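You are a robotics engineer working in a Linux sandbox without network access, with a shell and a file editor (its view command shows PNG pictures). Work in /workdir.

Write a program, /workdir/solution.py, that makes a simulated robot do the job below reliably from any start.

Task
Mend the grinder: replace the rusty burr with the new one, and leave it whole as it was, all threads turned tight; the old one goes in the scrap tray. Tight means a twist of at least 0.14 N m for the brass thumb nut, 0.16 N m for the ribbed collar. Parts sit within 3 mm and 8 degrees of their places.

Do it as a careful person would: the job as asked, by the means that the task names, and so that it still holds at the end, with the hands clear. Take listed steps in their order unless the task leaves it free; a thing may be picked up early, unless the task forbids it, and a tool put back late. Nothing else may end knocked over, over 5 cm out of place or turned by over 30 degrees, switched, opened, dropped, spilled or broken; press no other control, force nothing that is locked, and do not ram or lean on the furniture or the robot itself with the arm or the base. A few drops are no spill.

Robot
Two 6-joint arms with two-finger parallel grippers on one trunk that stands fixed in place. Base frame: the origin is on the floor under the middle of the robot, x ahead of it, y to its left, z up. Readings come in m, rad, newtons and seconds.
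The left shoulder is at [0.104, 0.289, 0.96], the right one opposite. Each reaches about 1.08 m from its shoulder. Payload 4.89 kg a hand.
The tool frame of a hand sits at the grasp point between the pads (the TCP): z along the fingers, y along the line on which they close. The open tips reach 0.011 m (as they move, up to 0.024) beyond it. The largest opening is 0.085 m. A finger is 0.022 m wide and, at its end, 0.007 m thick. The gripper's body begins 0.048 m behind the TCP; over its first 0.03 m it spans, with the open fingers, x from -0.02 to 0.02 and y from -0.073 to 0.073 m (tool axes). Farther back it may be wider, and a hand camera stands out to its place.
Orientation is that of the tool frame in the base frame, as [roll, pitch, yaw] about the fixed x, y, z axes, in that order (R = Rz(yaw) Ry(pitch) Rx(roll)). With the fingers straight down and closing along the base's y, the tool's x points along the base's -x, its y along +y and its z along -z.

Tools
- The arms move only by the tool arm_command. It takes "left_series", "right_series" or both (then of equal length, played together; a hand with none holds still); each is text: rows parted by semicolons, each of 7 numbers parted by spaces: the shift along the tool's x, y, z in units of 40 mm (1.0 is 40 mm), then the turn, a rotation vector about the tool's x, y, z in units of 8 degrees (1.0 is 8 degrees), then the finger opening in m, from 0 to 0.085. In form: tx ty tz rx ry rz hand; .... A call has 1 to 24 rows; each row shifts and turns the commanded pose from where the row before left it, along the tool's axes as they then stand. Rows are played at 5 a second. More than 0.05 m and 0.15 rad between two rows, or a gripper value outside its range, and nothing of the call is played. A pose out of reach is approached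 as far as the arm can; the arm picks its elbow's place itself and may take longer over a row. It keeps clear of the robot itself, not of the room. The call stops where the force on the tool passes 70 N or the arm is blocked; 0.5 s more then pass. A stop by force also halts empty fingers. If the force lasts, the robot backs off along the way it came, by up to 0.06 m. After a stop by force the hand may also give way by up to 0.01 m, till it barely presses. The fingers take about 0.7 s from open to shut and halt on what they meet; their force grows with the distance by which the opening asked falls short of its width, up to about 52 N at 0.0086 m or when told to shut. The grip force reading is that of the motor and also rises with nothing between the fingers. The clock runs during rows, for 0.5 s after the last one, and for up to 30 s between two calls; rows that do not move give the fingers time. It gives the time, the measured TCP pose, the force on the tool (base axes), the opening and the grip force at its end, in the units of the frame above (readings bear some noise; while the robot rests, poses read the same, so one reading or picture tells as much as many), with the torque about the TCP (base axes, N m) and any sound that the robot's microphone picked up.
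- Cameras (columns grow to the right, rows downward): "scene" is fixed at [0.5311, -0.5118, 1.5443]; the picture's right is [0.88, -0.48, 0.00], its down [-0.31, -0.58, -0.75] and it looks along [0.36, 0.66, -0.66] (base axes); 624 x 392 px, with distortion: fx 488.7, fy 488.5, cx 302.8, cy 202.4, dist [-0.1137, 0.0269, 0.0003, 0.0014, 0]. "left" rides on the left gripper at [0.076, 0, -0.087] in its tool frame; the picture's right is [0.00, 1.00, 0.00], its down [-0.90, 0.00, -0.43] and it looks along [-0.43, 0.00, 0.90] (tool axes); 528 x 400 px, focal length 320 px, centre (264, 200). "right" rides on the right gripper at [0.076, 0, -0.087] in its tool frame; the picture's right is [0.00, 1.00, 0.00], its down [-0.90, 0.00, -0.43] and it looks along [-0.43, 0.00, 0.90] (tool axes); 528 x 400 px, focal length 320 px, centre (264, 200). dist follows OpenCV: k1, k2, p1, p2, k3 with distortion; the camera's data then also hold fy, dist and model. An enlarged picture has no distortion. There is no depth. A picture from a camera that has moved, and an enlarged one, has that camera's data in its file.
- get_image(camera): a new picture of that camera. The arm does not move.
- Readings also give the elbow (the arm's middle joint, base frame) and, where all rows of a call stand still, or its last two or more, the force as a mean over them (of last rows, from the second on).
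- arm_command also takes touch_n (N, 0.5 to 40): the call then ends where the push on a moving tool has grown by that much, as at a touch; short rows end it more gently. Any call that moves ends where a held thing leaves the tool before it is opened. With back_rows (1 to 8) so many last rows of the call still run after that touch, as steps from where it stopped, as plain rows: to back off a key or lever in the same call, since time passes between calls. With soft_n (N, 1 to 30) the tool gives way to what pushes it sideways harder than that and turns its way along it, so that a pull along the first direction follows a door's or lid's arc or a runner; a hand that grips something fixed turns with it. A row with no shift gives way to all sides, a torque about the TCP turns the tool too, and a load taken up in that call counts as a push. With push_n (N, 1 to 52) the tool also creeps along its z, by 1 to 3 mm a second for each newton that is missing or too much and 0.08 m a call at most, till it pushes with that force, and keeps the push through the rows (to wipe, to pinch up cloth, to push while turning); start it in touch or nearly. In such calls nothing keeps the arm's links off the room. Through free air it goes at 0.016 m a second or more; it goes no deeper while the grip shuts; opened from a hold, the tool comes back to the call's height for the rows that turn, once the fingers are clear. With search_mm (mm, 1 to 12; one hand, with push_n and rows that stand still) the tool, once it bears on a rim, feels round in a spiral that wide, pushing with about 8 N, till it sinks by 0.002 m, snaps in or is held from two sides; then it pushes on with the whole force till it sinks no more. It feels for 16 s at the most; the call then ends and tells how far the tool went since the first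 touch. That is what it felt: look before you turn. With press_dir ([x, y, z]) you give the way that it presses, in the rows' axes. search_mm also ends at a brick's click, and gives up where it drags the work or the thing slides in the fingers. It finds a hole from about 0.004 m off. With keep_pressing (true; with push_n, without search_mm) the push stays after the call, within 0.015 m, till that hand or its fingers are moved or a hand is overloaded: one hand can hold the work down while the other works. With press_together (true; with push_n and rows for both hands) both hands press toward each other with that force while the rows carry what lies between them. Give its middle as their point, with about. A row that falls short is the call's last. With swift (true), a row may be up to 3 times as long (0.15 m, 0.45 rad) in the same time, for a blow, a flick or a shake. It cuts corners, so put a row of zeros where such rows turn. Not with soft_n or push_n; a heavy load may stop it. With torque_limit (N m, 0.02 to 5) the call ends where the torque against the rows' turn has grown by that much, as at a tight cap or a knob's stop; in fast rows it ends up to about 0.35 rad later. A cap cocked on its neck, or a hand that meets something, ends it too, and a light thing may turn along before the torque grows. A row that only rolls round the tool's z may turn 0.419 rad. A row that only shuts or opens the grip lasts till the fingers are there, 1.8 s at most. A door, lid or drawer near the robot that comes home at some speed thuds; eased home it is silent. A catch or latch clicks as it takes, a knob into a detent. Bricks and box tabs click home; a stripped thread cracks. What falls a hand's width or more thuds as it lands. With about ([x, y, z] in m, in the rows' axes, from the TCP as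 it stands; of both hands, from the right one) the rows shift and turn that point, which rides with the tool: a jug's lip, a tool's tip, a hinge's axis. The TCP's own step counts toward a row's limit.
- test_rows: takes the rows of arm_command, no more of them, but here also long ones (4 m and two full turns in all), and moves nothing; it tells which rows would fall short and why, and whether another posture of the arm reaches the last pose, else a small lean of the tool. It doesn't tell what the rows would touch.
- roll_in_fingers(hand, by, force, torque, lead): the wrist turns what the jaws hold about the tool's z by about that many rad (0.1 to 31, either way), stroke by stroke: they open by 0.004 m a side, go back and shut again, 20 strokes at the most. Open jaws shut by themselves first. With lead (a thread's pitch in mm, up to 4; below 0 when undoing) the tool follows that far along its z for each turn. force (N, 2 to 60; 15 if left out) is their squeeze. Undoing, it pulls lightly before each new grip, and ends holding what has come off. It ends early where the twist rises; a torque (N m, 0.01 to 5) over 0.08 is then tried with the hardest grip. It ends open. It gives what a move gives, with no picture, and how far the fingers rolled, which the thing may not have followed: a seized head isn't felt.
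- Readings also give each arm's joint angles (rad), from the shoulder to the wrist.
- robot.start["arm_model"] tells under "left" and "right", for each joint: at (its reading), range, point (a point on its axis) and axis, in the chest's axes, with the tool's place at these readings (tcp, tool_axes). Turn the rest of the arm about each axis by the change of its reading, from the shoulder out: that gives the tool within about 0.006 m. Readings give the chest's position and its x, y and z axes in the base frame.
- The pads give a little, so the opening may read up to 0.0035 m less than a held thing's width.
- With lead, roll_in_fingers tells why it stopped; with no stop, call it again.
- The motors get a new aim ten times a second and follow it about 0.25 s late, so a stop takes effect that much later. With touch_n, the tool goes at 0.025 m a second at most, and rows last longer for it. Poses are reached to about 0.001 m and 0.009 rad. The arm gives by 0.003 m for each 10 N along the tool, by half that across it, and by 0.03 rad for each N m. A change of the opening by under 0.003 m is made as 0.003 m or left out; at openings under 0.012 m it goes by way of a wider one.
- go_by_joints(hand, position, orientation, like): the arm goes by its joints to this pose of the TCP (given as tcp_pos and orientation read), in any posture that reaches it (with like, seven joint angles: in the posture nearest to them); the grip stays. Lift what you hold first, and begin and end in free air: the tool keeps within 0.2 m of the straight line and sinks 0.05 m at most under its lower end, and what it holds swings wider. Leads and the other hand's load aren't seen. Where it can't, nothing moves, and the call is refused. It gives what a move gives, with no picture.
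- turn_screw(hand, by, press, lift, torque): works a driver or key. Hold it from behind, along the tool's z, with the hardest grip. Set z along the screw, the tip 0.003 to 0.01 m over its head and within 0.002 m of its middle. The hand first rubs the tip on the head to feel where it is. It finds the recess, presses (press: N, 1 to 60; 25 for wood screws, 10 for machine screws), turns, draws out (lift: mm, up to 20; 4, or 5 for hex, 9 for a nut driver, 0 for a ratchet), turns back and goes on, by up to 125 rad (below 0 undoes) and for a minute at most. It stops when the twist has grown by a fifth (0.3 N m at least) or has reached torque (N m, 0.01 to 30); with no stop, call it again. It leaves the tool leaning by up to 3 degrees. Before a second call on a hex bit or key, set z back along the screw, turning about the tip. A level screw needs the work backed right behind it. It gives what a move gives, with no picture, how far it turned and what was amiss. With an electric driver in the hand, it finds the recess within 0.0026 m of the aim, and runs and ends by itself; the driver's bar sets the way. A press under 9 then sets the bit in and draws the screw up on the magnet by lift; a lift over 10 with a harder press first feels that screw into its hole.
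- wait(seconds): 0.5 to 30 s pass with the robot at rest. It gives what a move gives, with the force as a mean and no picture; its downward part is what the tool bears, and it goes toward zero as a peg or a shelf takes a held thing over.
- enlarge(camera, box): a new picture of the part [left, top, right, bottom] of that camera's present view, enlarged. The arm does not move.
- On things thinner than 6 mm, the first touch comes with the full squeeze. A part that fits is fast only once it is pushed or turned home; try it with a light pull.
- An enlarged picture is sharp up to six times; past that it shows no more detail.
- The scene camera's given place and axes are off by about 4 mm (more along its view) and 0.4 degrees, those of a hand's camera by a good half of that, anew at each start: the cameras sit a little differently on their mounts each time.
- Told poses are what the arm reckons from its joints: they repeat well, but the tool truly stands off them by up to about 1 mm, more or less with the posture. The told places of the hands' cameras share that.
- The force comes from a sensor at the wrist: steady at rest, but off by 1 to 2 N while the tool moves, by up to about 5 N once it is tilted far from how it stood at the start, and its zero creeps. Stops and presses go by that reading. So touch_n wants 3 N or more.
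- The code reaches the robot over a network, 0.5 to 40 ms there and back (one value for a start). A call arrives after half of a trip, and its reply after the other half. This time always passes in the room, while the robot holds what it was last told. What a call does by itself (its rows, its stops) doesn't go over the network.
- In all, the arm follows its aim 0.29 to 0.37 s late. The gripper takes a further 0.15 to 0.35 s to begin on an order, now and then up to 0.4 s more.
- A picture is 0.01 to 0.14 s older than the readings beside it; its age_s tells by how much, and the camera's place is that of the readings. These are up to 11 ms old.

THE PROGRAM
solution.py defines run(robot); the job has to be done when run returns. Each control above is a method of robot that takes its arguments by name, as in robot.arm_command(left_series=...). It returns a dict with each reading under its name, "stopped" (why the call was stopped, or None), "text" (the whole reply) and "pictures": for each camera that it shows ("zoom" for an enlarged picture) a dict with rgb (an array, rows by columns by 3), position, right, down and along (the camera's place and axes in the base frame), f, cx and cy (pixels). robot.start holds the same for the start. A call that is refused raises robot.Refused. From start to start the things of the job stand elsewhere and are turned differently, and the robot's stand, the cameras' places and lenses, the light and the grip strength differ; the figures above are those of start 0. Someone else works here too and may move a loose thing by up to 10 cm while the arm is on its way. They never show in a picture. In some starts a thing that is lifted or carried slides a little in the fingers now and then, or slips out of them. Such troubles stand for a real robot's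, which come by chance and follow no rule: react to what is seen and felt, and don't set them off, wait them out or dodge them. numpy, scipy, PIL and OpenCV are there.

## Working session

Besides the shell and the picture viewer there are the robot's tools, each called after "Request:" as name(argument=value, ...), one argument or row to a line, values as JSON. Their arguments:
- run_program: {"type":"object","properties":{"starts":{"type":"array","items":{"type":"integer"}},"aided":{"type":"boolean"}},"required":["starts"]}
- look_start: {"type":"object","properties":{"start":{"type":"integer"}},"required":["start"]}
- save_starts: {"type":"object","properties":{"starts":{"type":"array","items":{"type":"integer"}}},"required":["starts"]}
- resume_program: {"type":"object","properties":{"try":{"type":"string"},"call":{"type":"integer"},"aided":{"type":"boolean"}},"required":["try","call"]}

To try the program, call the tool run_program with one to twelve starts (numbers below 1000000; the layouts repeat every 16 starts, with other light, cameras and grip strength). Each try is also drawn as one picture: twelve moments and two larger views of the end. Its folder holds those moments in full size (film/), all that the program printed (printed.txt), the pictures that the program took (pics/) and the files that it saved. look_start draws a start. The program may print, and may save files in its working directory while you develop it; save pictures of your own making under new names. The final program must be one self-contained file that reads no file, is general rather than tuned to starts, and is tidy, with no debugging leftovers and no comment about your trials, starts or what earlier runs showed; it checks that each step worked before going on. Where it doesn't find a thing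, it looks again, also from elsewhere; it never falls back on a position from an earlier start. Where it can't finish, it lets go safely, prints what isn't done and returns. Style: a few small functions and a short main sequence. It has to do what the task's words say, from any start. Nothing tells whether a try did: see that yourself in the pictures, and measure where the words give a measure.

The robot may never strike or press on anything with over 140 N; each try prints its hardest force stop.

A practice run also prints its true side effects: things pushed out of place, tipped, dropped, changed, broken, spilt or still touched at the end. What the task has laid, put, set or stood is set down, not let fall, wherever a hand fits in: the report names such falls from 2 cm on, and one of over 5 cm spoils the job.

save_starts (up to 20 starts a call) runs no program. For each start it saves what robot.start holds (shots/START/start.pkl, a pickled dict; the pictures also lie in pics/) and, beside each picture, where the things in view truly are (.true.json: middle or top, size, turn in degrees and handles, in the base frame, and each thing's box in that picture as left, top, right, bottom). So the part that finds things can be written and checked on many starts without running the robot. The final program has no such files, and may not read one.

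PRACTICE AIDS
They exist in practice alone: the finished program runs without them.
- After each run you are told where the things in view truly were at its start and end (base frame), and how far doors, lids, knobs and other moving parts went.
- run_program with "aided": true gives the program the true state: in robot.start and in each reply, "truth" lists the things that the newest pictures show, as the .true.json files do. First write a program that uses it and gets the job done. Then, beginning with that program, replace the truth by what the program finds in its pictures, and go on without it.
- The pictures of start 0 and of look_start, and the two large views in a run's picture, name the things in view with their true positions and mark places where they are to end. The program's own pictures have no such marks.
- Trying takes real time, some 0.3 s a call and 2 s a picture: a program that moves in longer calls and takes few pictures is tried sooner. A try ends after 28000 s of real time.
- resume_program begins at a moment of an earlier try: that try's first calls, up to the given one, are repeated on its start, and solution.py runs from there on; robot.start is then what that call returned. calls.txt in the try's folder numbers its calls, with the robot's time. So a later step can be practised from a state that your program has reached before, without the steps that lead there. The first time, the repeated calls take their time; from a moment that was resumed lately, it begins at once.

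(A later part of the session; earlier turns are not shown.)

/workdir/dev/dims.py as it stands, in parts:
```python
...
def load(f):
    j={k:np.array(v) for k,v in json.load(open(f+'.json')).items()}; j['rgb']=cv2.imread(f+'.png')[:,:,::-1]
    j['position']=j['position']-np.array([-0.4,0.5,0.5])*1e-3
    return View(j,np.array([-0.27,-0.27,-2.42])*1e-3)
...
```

View /workdir/dev/o.png

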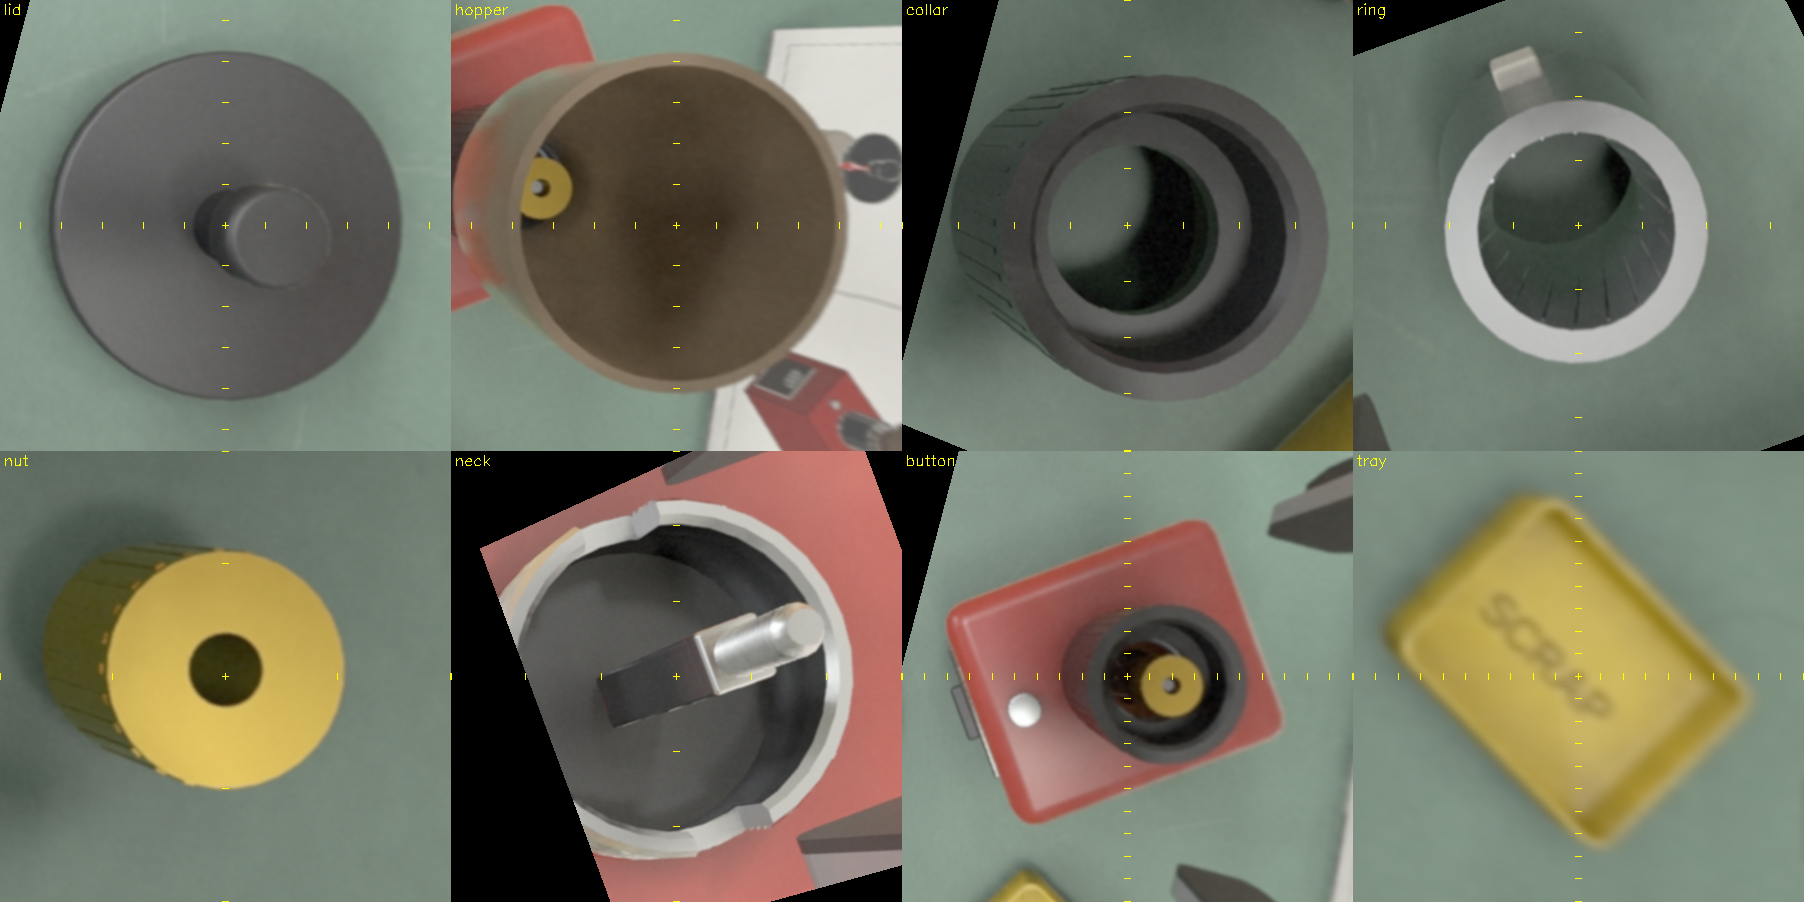

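```bash
cd /workdir; ls; ls dev runs; cat dev/lib.py; cat dev/vis.py
```

```text
dev
pics
runs
shots
solution.py
start0
dev:
ba.pkl
ba.py
dims.py
e1.py
fing.py
last.sh
lib.py
m.py
mont.py
o.png
o2.png
scene0.png
scene1.png
scene2.png
scene3.png
vis.py

runs:
002_start0
003_start0
004_start0
005_start0
006_start0
007_start0
008_start0
009_start0
010_start0
011_start0
012_start0
013_start0
014_start0
014_start1
014_start10
014_start12
014_start13
014_start14
014_start2
014_start3
014_start4
014_start6
014_start7
014_start9
import numpy as np, cv2
from scipy.spatial.transform import Rotation as Rot
def down(yaw):
    return Rot.from_euler('xyz',[np.pi,0,np.pi+yaw]).as_matrix()
class Arm:
    def __init__(s,robot,hand):
        s.r=robot; s.h=hand; s.last=robot.start; s.grip=min(0.085,s.g('opening')); s.sync()
    def sync(s): s.cp,s.cR=s.p,s.R
    def upd(s,r):
        if s.h+'_tcp_pos' in r: s.last=r
        return r
    @property
    def p(s): return np.array(s.last[s.h+'_tcp_pos'])
    @property
    def R(s): return Rot.from_euler('xyz',s.last[s.h+'_orientation']).as_matrix()
    def g(s,k): return s.last[s.h+'_'+k]
    def show(s,tag=''):
        l=s.last
        print(tag,'t',l['time'],'p',s.g('tcp_pos'),'o',s.g('orientation'),'F',s.g('contact_force'),'T',s.g('wrist_torque'),'op',s.g('opening'),'ff',s.g('finger_force'),'stop',(l['stopped'] or '')[:90],{k:v for k,v in l.items() if not k.startswith(('left','right','chest')) and k not in('time','stopped','text','pictures','truth','arm_model')})
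    def rows(s,rows,**kw):
        t='; '.join(' '.join(f'{v:.5f}' for v in r) for r in rows)
        r=s.upd(s.r.arm_command(**{s.h+'_series':t},**kw))
        for w in rows:
            s.cp=s.cp+s.cR@np.array(w[:3])*0.04; s.cR=s.cR@Rot.from_rotvec(np.radians(np.array(w[3:6])*8)).as_matrix()
        if r['stopped'] or 'push_n' in kw or 'soft_n' in kw: s.sync()
        return r
    def roll(s,**kw):
        r=s.upd(s.r.roll_in_fingers(hand=s.h,**kw)); s.sync(); s.show('roll'); s.extra(); return r
    def extra(s):
        print('    >>',[l for l in s.last['text'].split('\n') if not l.startswith(('left_','right_','chest','time'))])
    def wait(s,t=0.5): return s.upd(s.r.wait(seconds=t))
    def move(s,p=None,R=None,grip=None,step=0.04,astep=0.14,hold=0,**kw):
        p0,R0=s.cp,s.cR
        p=p0 if p is None else np.array(p,float); R=R0 if R is None else R
        if grip is not None: s.grip=grip
        rv=Rot.from_matrix(R0.T@R).as_rotvec()
        n=max(1,int(np.ceil(max(np.linalg.norm(p-p0)/step,np.linalg.norm(rv)/astep))))
        rows=[]
        for i in range(n):
            Ri=R0@Rot.from_rotvec(rv*i/n).as_matrix()
            rows.append([*(Ri.T@(p-p0)/n/0.04),*(np.degrees(rv/n)/8),s.grip])
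        rows+=[[0]*6+[s.grip]]*hold
        for i in range(0,len(rows),24):
            r=s.rows(rows[i:i+24],**kw)
            if r['stopped']: break
        return r
    def fingers(s,w,n=1,**kw):
        s.grip=w
        return s.rows([[0]*6+[w]]*n,**kw)
def proj(pic,P):
    d=np.array(P)-pic['position']
    z=d@pic['along']
    return np.array([pic['cx']+pic['f']*(d@pic['right'])/z,pic['cy']+pic['f']*(d@pic['down'])/z])
def zoom_at(robot,cam,pic,P,half):
    u,v=proj(pic,P)
    W,H=(624,392) if cam=='scene' else (528,400)
    u=np.clip(u,half*1.32,W-half*1.32); v=np.clip(v,half,H-half)
    return robot.enlarge(camera=cam,box=[int(u-half*1.32),int(v-half),int(u+half*1.32),int(v+half)])['pictures']['zoom']
def truth(r,name):
    for t in r.get('truth',[]):
        if t['name']==name: return t
def pose(yaw,tilt=0):
    return Rot.from_euler('z',yaw).as_matrix()@Rot.from_euler('y',-tilt).as_matrix()@down(0)
D=np.radians
def snap(robot,a,P,half=60,scene=True):
    r=robot.get_image(camera=a.h)
    z=zoom_at(robot,a.h,r['pictures'][a.h],P,half)
    for t in r.get('truth',[]):
        if any(k in t['name'] for k in WATCH): print('    T',t['name'],t['centre'],t['size'],t['yaw'],t['tilt'],t['foot_top_z'])
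    return z
def scene_zoom(robot,P,half=33):
    pic=dict(position=np.array([0.5311,-0.5118,1.5443]),right=np.array([0.8794,-0.4761,0]),down=np.array([-0.3145,-0.581,-0.7506]),along=np.array([0.3574,0.6601,-0.6607]),f=488.7,cx=302.8,cy=202.4)
    return zoom_at(robot,'scene',pic,P,half)
WATCH=['collar']
import numpy as np, cv2
from scipy.spatial.transform import Rotation as Rot
from scipy.ndimage import map_coordinates, gaussian_filter1d
UP=np.array([0,0,1.])
def turn(v): return Rot.from_rotvec(v).as_matrix()
class View:
    def __init__(s,pic,shift=np.zeros(3),twist=np.eye(3)):
        axes=np.array([pic['right'],pic['down'],pic['along']])
        s.eye=pic['position']+shift@axes; s.axes=twist@axes
        s.f=pic['f']; s.c=np.array([pic['cx'],pic['cy']])
        s.rgb=pic['rgb'].astype(np.float32)
        s.tone=cv2.GaussianBlur(s.rgb,(0,0),1.0)
    def pixel(s,P):
        d=(P-s.eye)@s.axes.T
        return s.c+s.f*d[...,:2]/d[...,2:]
    def sample(s,uv):
        uv=uv.astype(np.float32)-0.5
        return cv2.remap(s.tone,uv[...,0],uv[...,1],cv2.INTER_LINEAR,borderValue=(np.nan,)*3)
def circle(r,z=0,n=90):
    a=np.arange(n)*2*np.pi/n
    t=np.c_[-np.sin(a),np.cos(a),0*a]
    return np.c_[r*np.cos(a),r*np.sin(a),z+0*a,t]
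def line(a,b,n=12):
    a,b=np.array(a),np.array(b)
    return np.c_[np.linspace(a,b,n),np.tile((b-a)/np.linalg.norm(b-a),(n,1))]
def square(h):
    k=0.8*h
    return np.vstack([line((s*h,-k,0),(s*h,k,0)) for s in(1,-1)]+[line((-k,s*h,0),(k,s*h,0)) for s in(1,-1)])
def edges(v,P,T,reach):
    uv=v.pixel(P); t=v.pixel(P+1e-4*T)-uv; t/=np.linalg.norm(t,axis=1,keepdims=True); n=np.c_[t[:,1],-t[:,0]]
    px=v.f/np.linalg.norm(P.mean(0)-v.eye)
    s=np.arange(-int(reach*px)-3,int(reach*px)+4)*1.0
    prof=sum(v.sample(uv[:,None]+n[:,None]*s[None,:,None]+t[:,None]*k) for k in(-2,0,2))/3
    g=np.nan_to_num(np.linalg.norm(prof[:,2:]-prof[:,:-2],axis=2))
    i=np.clip(np.argmax(g*np.exp(-0.5*(s[1:-1]/(reach*px))**2),1),1,g.shape[1]-2); r=np.arange(len(P))
    for _ in range(2): i=np.clip(i+(g[r,i+1]>g[r,i])-1*(g[r,i-1]>np.maximum(g[r,i],g[r,i+1])),1,g.shape[1]-2)
    a,b,c=g[r,i-1],g[r,i],g[r,i+1]
    off=s[1:-1][i]+np.clip(0.5*(a-c)/np.minimum(a-2*b+c,-1e-6),-1,1)
    return uv+n*off[:,None],n,b,px
def fit(v,shape,p,R,sig,reaches=(0.002,0.001,0.0005)):
    x=np.zeros(6); sig=np.array(sig,float)
    def pts(x): return p+x[:3]+shape[:,:3]@(turn(x[3:])@R).T
    for reach in reaches:
        uv,n,g,px=edges(v,pts(x),shape[:,3:]@(turn(x[3:])@R).T,reach)
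        res=lambda x:((v.pixel(pts(x))-uv)*n).sum(1)/px
        for scale in (reach/2,reach/3,reach/5,reach/5):
            r=res(x); J=np.array([(res(x+1e-5*e)-r)/1e-5 for e in np.eye(6)]).T
            w=np.clip(g/8,0,1)**2/(1+(r/scale)**2)**2/0.0003**2
            x=x-np.linalg.solve(J.T@(J*w[:,None])+np.diag(sig**-2),J.T@(w*r)+x/sig**2)
    r=res(x)
    return p+x[:3],turn(x[3:])@R,np.mean((np.abs(r)<0.0002)&(g>3)),(uv,n,r,g,px)
def plan(v,centre,half,cell):
    k=np.arange(-round(half/cell),round(half/cell)+1)*cell
    P=centre+np.stack(np.broadcast_arrays(k[None,:],k[:,None],0),-1)
    return P,v.sample(v.pixel(P))
def search(v,shape,guess,half,yaws=(0,),cell=None):
    size=np.abs(shape[:,:2]).max(); cell=cell or min(size/16,0.0008)
    P,im=plan(v,guess,half+size+4*cell,cell)
    gy,gx=np.nan_to_num(np.gradient(cv2.GaussianBlur(im,(0,0),0.8),axis=(0,1)))
    e=(gx**2+gy**2).sum(2)+2.0**2
    c,s=(gx**2-gy**2).sum(2)/e,(2*gx*gy).sum(2)/e
    n=int(1.1*size/cell)+2; best=(-1,)
    for yaw in yaws:
        q,t=shape[:,:3]@turn(UP*yaw).T,shape[:,3:]@turn(UP*yaw).T
        j,i=(np.round(q[:,:2]/cell).astype(int)+n).T
        K=np.zeros((2,2*n+1,2*n+1),np.float32)
        np.add.at(K[0],(i,j),t[:,1]**2-t[:,0]**2); np.add.at(K[1],(i,j),-2*t[:,0]*t[:,1])
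        S=(cv2.filter2D(c,-1,K[0],borderType=cv2.BORDER_CONSTANT)+cv2.filter2D(s,-1,K[1],borderType=cv2.BORDER_CONSTANT))/len(shape)
        k=np.unravel_index(S.argmax(),S.shape)
        if S[k]>best[0]: best=(S[k],P[k],yaw)
    return best
```

```bash
cd /workdir; cat dev/ba.py; echo ------; cat dev/fing.py; echo -----; cat dev/dims.py; echo ----; cat dev/e1.py; cat dev/last.sh; cat dev/mont.py
```

```text
import sys; sys.path.insert(0,'dev')
from vis import *
import pickle
from scipy.optimize import least_squares
np.set_printoptions(precision=2,suppress=True,linewidth=170)
c,s_=np.cos(np.radians(25.43)),np.sin(np.radians(25.43))
Rc=np.array([[0,1,0],[-c,0,-s_],[-s_,0,c]])
def fix(l):
    pic=dict(l['pic']); ax=Rc@l['R'].T
    pic.update(position=l['p']+l['R']@[0.076,0,-0.087],right=ax[0],down=ax[1],along=ax[2]); l['pic']=pic
if __name__=='__main__':
  out={}
  for s in (0,1,4,6,7,12,13):
    d=pickle.load(open(f'runs/014_start{s}/data.pkl','rb'))
    B=[t for t in d['start']['truth'] if t['name']=='new burr'][0]; yaw=np.radians(B['yaw']); B=np.array(B['centre'])+[0,0,.015]
    for l in d['log']: fix(l)
    obs=[]; shape=np.vstack([circle(0.0088),square(0.0044)])
    for l in d['log'][4:]:
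        v=View(l['pic'])
        sc,p,_=search(v,shape,B,0.01,[yaw])
        p,R,q,(uv,n,r,g,px)=fit(v,shape,p,turn(UP*yaw),[.01,.01,.01,1e-4,1e-4,.1],(.001,.0007,.0005))
        obs.append((l['pic'],uv,n,px,np.abs(r)<0.0002)); 
    def res(x):
        sh=np.vstack([circle(x[11]*1e-3),square(x[10]*1e-3)]); P=B+x[6:9]*1e-3+sh[:,:3]@turn(UP*(yaw+x[9]*1e-2)).T
        o=[]
        for pic,uv,n,px,ok in obs:
            ax=np.array([pic['right'],pic['down'],pic['along']]); e=pic['position']+x[:3]*1e-3@ax; dd=(P-e)@(turn(np.radians(x[3:6]))@ax).T
            o.append(((np.array([pic['cx'],pic['cy']])+pic['f']*dd[:,:2]/dd[:,2:]-uv)*n).sum(1)[ok]/px*1e3/0.5)
        return np.r_[np.concatenate(o),x[:3]/2.5,x[3:6]/0.25,(x[11]-8.8)/0.002]
    r=least_squares(res,np.r_[np.zeros(10),4.3,8.8]); print(s,'cam',r.x[:6],'burr',r.x[6:],'rms mm',round(np.std(r.fun[:-7])*0.5,3))
    out[s]=r.x
  pickle.dump(out,open('dev/ba.pkl','wb'))
------
import sys; sys.path.insert(0,'dev')
from vis import *
import pickle
from scipy.optimize import least_squares
np.set_printoptions(precision=2,suppress=True,linewidth=170)
from ba import fix
ba=pickle.load(open('dev/ba.pkl','rb'))
ims=[]
for s in ba:
    d=pickle.load(open(f'runs/014_start{s}/data.pkl','rb')); x=ba[s]
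    row=[]; [fix(l) for l in d["log"]]
    for l,sg in zip(d['log'][1:3],(-1,1)):
        v=View(l['pic'],x[:3]*1e-3,turn(np.radians(x[3:6])))
        y=sg*0.0425
        L=[line((.0098,y+sg*.002,.0092),(.0098,y+sg*.0055,.0092)),line((-.006,y,.011),(.007,y,.011)),line((-.011,y,.004),(-.011,y,-.008)),line((.011,y+sg*.007,.008),(.011,y+sg*.007,.001))]
        im=l['pic']['rgb'][:,:,::-1].copy(); o=[]
        for sh in L:
            P=l['p']+sh[:,:3]@l['R'].T
            uv,n,g,px=edges(v,P,sh[:,3:]@l['R'].T,0.002)
            o.append(np.median(((uv-v.pixel(P))*n).sum(1))/px*1000)
            for q in v.pixel(P): cv2.circle(im,tuple(int(k) for k in q),2,(0,0,255),-1)
            for q in uv: cv2.circle(im,tuple(int(k) for k in q),2,(0,255,255),-1)
        row+=o
        if s in(0,7): ims.append(im)
    print(s,np.array(row),d['log'][1]['op'])
cv2.imwrite('dev/o.png',cv2.resize(np.hstack(ims),None,fx=.75,fy=.75))
-----
import sys; sys.path.insert(0,'dev')
from vis import *
import json
np.set_printoptions(precision=2,suppress=True,linewidth=170)
def load(f):
    j={k:np.array(v) for k,v in json.load(open(f+'.json')).items()}; j['rgb']=cv2.imread(f+'.png')[:,:,::-1]
    j['position']=j['position']-np.array([-0.4,0.5,0.5])*1e-3
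    return View(j,np.array([-0.27,-0.27,-2.42])*1e-3)
items=[('lid','005_start0/pics/017_zoom',(0.723,0.300,0.750),0.043,.055),('hopper','005_start0/pics/022_zoom',(0.896,0.196,0.934),0.041,.055),
('collar','008_start0/pics/082_zoom',(0.799,0.079,0.7765),0.028,.04),('ring','008_start0/pics/109_zoom',(0.820,0.321,0.765),0.0195,.035),
('nut','009_start0/pics/149_zoom',(0.68,0.07,0.754),0.010,.02),('neck','011_start0/pics/190_zoom',(0.896,0.196,0.850),0.0235,.03),
('button','006_start0/pics/048_left',(0.896,0.196,0.842),None,.1),('tray','014_start0/pics/005_left',(0.878,-0.025,0.762),None,.1)]
ims=[]
for name,f,p,r,half in items:
    v=load('runs/'+f); p=np.array(p)
    if r:
        sc,p,_=search(v,circle(r),p,0.005)
        p,R,q,_=fit(v,circle(r),p,np.eye(3),[.01,.01,1e-5,1e-5,1e-5,1e-5])
        rr=np.arange(0.001,r*1.2,0.00005); a=np.arange(180)*np.pi/90
        prof=v.sample(v.pixel(p+rr[None,:,None]*np.c_[np.cos(a),np.sin(a),0*a][:,None]))
        g=np.nanmedian(np.linalg.norm(prof[:,2:]-prof[:,:-2],axis=2),0)
        pk=[(round(rr[i+1]*1e3,2),round(float(g[i]),1)) for i in range(3,len(g)-3) if g[i]==g[i-3:i+4].max() and g[i]>0.7]
        print(name,p*1000,round(float(sc),2),round(q,2),[(float(a),b) for a,b in pk])
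    P,im=plan(v,p,half,half/225); im=np.nan_to_num(im)[::-1,:,::-1]; im=(255*(im/255)**0.6).astype(np.uint8).copy()
    for k in range(-10,11):
        x=int(225+k*0.01/half*225); cv2.line(im,(x,222),(x,228),(0,255,255)); cv2.line(im,(222,x),(228,x),(0,255,255))
    cv2.putText(im,name,(3,14),0,0.5,(0,255,255)); ims.append(im)
cv2.imwrite('dev/o.png',np.vstack([np.hstack(ims[:4]),np.hstack(ims[4:])]))
----
import pickle
def run(robot):
    G=np.array(truth(robot.start,'hopper lid')['centre']); B=np.array(truth(robot.start,'new burr')['centre'])
    base={'left':np.array([0.06,0.42,0]),'right':np.array([0.06,-0.42,0])}
    h='right' if np.linalg.norm((B-base['left'])[:2])>1.0 else 'left'
    o='left' if h=='right' else 'right'
    a=Arm(robot,h); b=Arm(robot,o); Z=np.array([0,0,1.])
    b.move([0.40,0.5 if o=='left' else -0.5,1.15])
    log=[]
    def keep(tag,r):
        k=list(r['pictures'])[0]
        log.append(dict(tag=tag,pic=r['pictures'][k],p=a.p,R=a.R,truth=r.get('truth'),op=a.g('opening'),keys=list(r)))
        return r['pictures'][k]
    def shot(tag,P,half):
        Rc=np.array([[0,1,0],[-0.9031,0,-0.4294],[-0.4294,0,0.9031]])
        pic=dict(position=a.p+a.R@[0.076,0,-0.087],right=a.R@Rc[0],down=a.R@Rc[1],along=a.R@Rc[2],f=320,cx=264,cy=200)
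        u,v=proj(pic,P); u=np.clip(u,half*1.32,528-half*1.32); v=np.clip(v,half,400-half)
        keep(tag,robot.enlarge(camera=h,box=[int(u-half*1.32),int(v-half),int(u+half*1.32),int(v+half)]))
    a.move([G[0]-0.27,G[1]-0.05,1.12],pose(0,D(12))); a.wait()
    keep('survey',robot.get_image(camera=h))
    shot('fingerL',a.p+a.R@[0,-0.043,0.005],50); shot('fingerR',a.p+a.R@[0,0.043,0.005],50)
    d=G-base[h]; yaw=np.arctan2(d[1],d[0])
    R=pose(yaw,D(20)); a.move(G+Z*0.014-R[:,2]*0.06,R); a.wait(); shot('lid',G,100)
    d=B-base[h]; yaw=np.arctan2(d[1],d[0]); far=np.linalg.norm(d[:2])>0.88; near=np.linalg.norm((B-G)[:2])<0.17
    T=B+Z*0.015
    R=pose(yaw,D(25)); a.move(np.array([*(T-R[:,2]*0.1)[:2],1.03]),R)
    a.move(T-R[:,2]*0.06,R); a.wait(); shot('burr',T,34)
    if not far and not near:
        for dy,dist in ((0,0.045),(90,0.045),(-90,0.045),(-90,0.13),(90,0.13)):
            R=pose(yaw+D(dy),0)
            if dy==-90 and dist<0.1 or dy==90 and dist>0.1: a.move(T+Z*dist,pose(yaw))
            a.move(T+Z*dist,R); a.wait(); shot('burr',T,34)
    pickle.dump(dict(hand=h,log=log,start=robot.start),open('data.pkl','wb'))
cd /workdir; d=$(ls -d runs/* | tail -1); python3 dev/mont.py -s${1:-0.75} dev/o.png ${2:-4} $(ls $d/pics/*${3}.png | grep -v 000_); echo $d; cat $d/printed.txt | cut -c1-420; tail -2 $d/calls.txt
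import sys,cv2,numpy as np
args=sys.argv[1:]
rot='-r' in args
if rot: args.remove('-r')
sc=1
for a in list(args):
    if a.startswith('-s'): sc=float(a[2:]); args.remove(a)
out=args[0]; cols=int(args[1]); fs=args[2:]
ims=[cv2.imread(f) for f in fs]
if rot: ims=[i[::-1,::-1] for i in ims]
ims=[cv2.resize(i,None,fx=sc,fy=sc,interpolation=cv2.INTER_AREA) for i in ims]
H=max(i.shape[0] for i in ims); W=max(i.shape[1] for i in ims)
rows=(len(ims)+cols-1)//cols
M=np.zeros((rows*H,cols*W,3),np.uint8)
for k,(i,f) in enumerate(zip(ims,fs)):
    i=i.copy(); cv2.putText(i,f.replace('runs/','').replace('/pics','')[-26:-4],(3,14),0,0.45,(0,255,255),1)
    M[k//cols*H:k//cols*H+i.shape[0],k%cols*W:k%cols*W+i.shape[1]]=i
cv2.imwrite(out,M)
```

```bash
cd /workdir; ls runs/014_start0/pics runs/014_start0; python3 dev/mont.py -s1 dev/o.png 3 runs/014_start0/pics/000_scene.png runs/014_start0/pics/005_left.png runs/014_start3/pics/00[3-6]_left.png runs/014_start7/pics/00[3-6]_left.png runs/014_start13/pics/00[3-6]_left.png runs/014_start2/pics/00[3-6]_right.png; python3 -c "
import json
for t in json.load(open([f for f in __import__('glob').glob('shots/0/pics/*scene.true.json')][0])): print(t)
" | cut -c1-330
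```

```text
runs/014_start0:
calls.txt
data.pkl
film
film.png
pics
printed.txt
solution.py

runs/014_start0/pics:
000_left.json
000_left.png
000_right.json
000_right.png
000_scene.json
000_scene.png
005_left.json
005_left.png
006_zoom.json
006_zoom.png
007_zoom.json
007_zoom.png
010_zoom.json
010_zoom.png
015_zoom.json
015_zoom.png
019_zoom.json
019_zoom.png
022_zoom.json
022_zoom.png
027_zoom.json
027_zoom.png
031_zoom.json
031_zoom.png
036_zoom.json
036_zoom.png
time_s
things
```

View /workdir/dev/o.png

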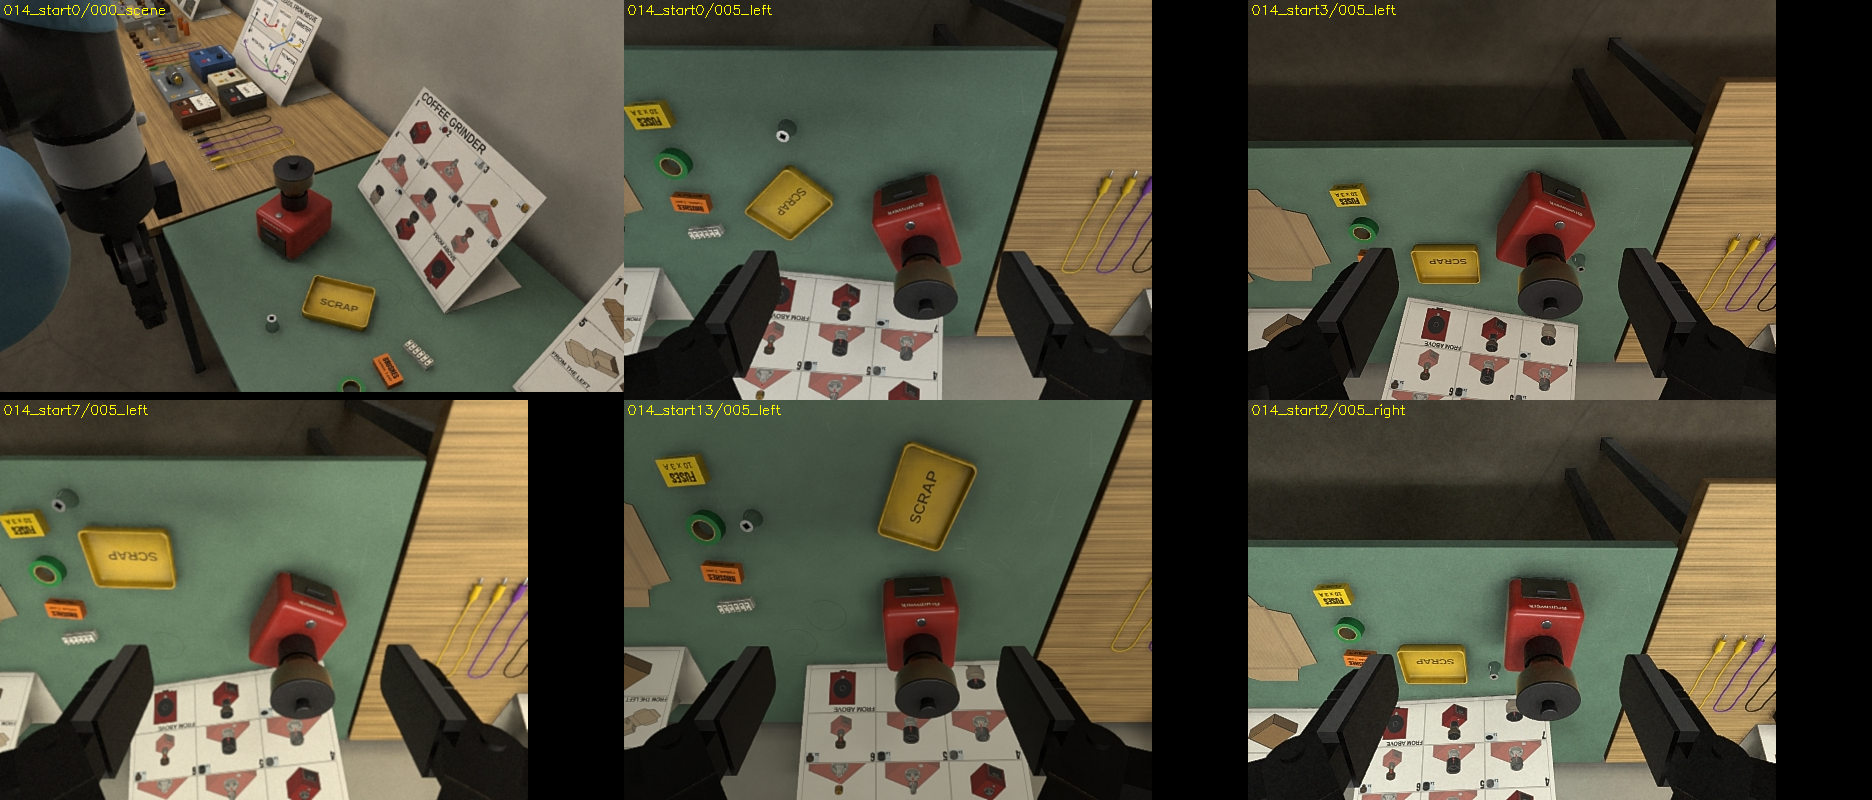

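```bash
cd /workdir; for r in 005 006 007 008 009 010 011 012 013; do echo $r $(ls runs/${r}_start0/pics/*.png | xargs -n1 basename | grep -v 000_ | sed 's/.png//' | tr '\n' ' '); done; python3 dev/mont.py -s0.55 dev/o.png 6 $(ls runs/00[5-9]_start0/pics/*zoom.png | head -36); python3 -c "
import json,glob
for t in json.load(open(glob.glob('shots/0/pics/*scene.true.json')[0]))['things']: print(t)
" | cut -c1-300
```

```text
005 002_left 003_zoom 007_left 008_zoom 016_left 017_zoom 021_left 022_zoom 026_left
006 034_left 035_zoom 036_zoom 043_left 044_zoom 048_left 049_zoom 051_left 052_zoom 055_left 056_zoom
007 058_zoom 061_left 062_zoom 065_left 066_zoom 069_left 070_zoom
008 073_left 074_zoom 081_left 082_zoom 085_left 086_zoom 087_zoom 089_left 090_zoom 094_left 095_zoom 100_left 101_zoom 108_left 109_zoom 112_left 113_zoom 114_zoom 118_left 121_left 124_left 127_left 130_left 133_left
009 135_left 137_left 141_left 142_zoom 148_left 149_zoom 152_left 153_zoom 155_left 156_zoom 162_left 163_zoom 170_left 171_zoom 174_left 175_zoom 177_left 178_zoom 181_left 182_zoom
010 164_left 166_left 168_left 170_left 173_left 175_left 177_left 179_left
011 180_left 186_left 189_left 190_zoom 192_left 193_zoom 200_left 203_left 204_left 205_zoom 212_left 215_left 216_left 217_zoom 226_left 228_left 230_left 233_left 235_left
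012 237_left 241_left 244_left 253_left 268_left 271_left
013 273_left 276_left 279_left 282_left 285_left 288_left 299_left 311_left 314_left 316_left 319_left 322_left 325_left 328_left
{'name': 'coffee grinder', 'centre': [0.891, 0.194, 0.808], 'size': [0.115, 0.15, 0.136], 'yaw': -70.0, 'tilt': 0, 'foot_top_z': [0.74, 0.876], 'box': [256, 189, 332, 260]}
{'name': 'new burr', 'centre': [0.739, -0.005, 0.755], 'size': [0.027, 0.027, 0.03], 'yaw': -120.0, 'tilt': 0, 'foot_top_z': [0.74, 0.77], 'box': [265, 315, 280, 333]}
{'name': 'bean hopper', 'centre': [0.896, 0.196, 0.899], 'size': [0.082, 0.082, 0.07], 'yaw': -70.0, 'tilt': 0, 'foot_top_z': [0.864, 0.934], 'box': [273, 172, 314, 198]}
{'name': 'hopper lid', 'centre': [0.896, 0.196, 0.941], 'size': [0.086, 0.086, 0.028], 'yaw': -70.0, 'tilt': 0, 'foot_top_z': [0.927, 0.955], 'box': [273, 155, 314, 182]}
{'name': 'ribbed collar', 'centre': [0.896, 0.196, 0.857], 'size': [0.056, 0.056, 0.037], 'yaw': -70.0, 'tilt': 0, 'foot_top_z': [0.839, 0.876], 'box': [281, 190, 308, 212]}
{'name': 'scrap', 'top': [0.878, -0.025, 0.744], 'size': [0.124, 0.094], 'yaw': -46.0}
```

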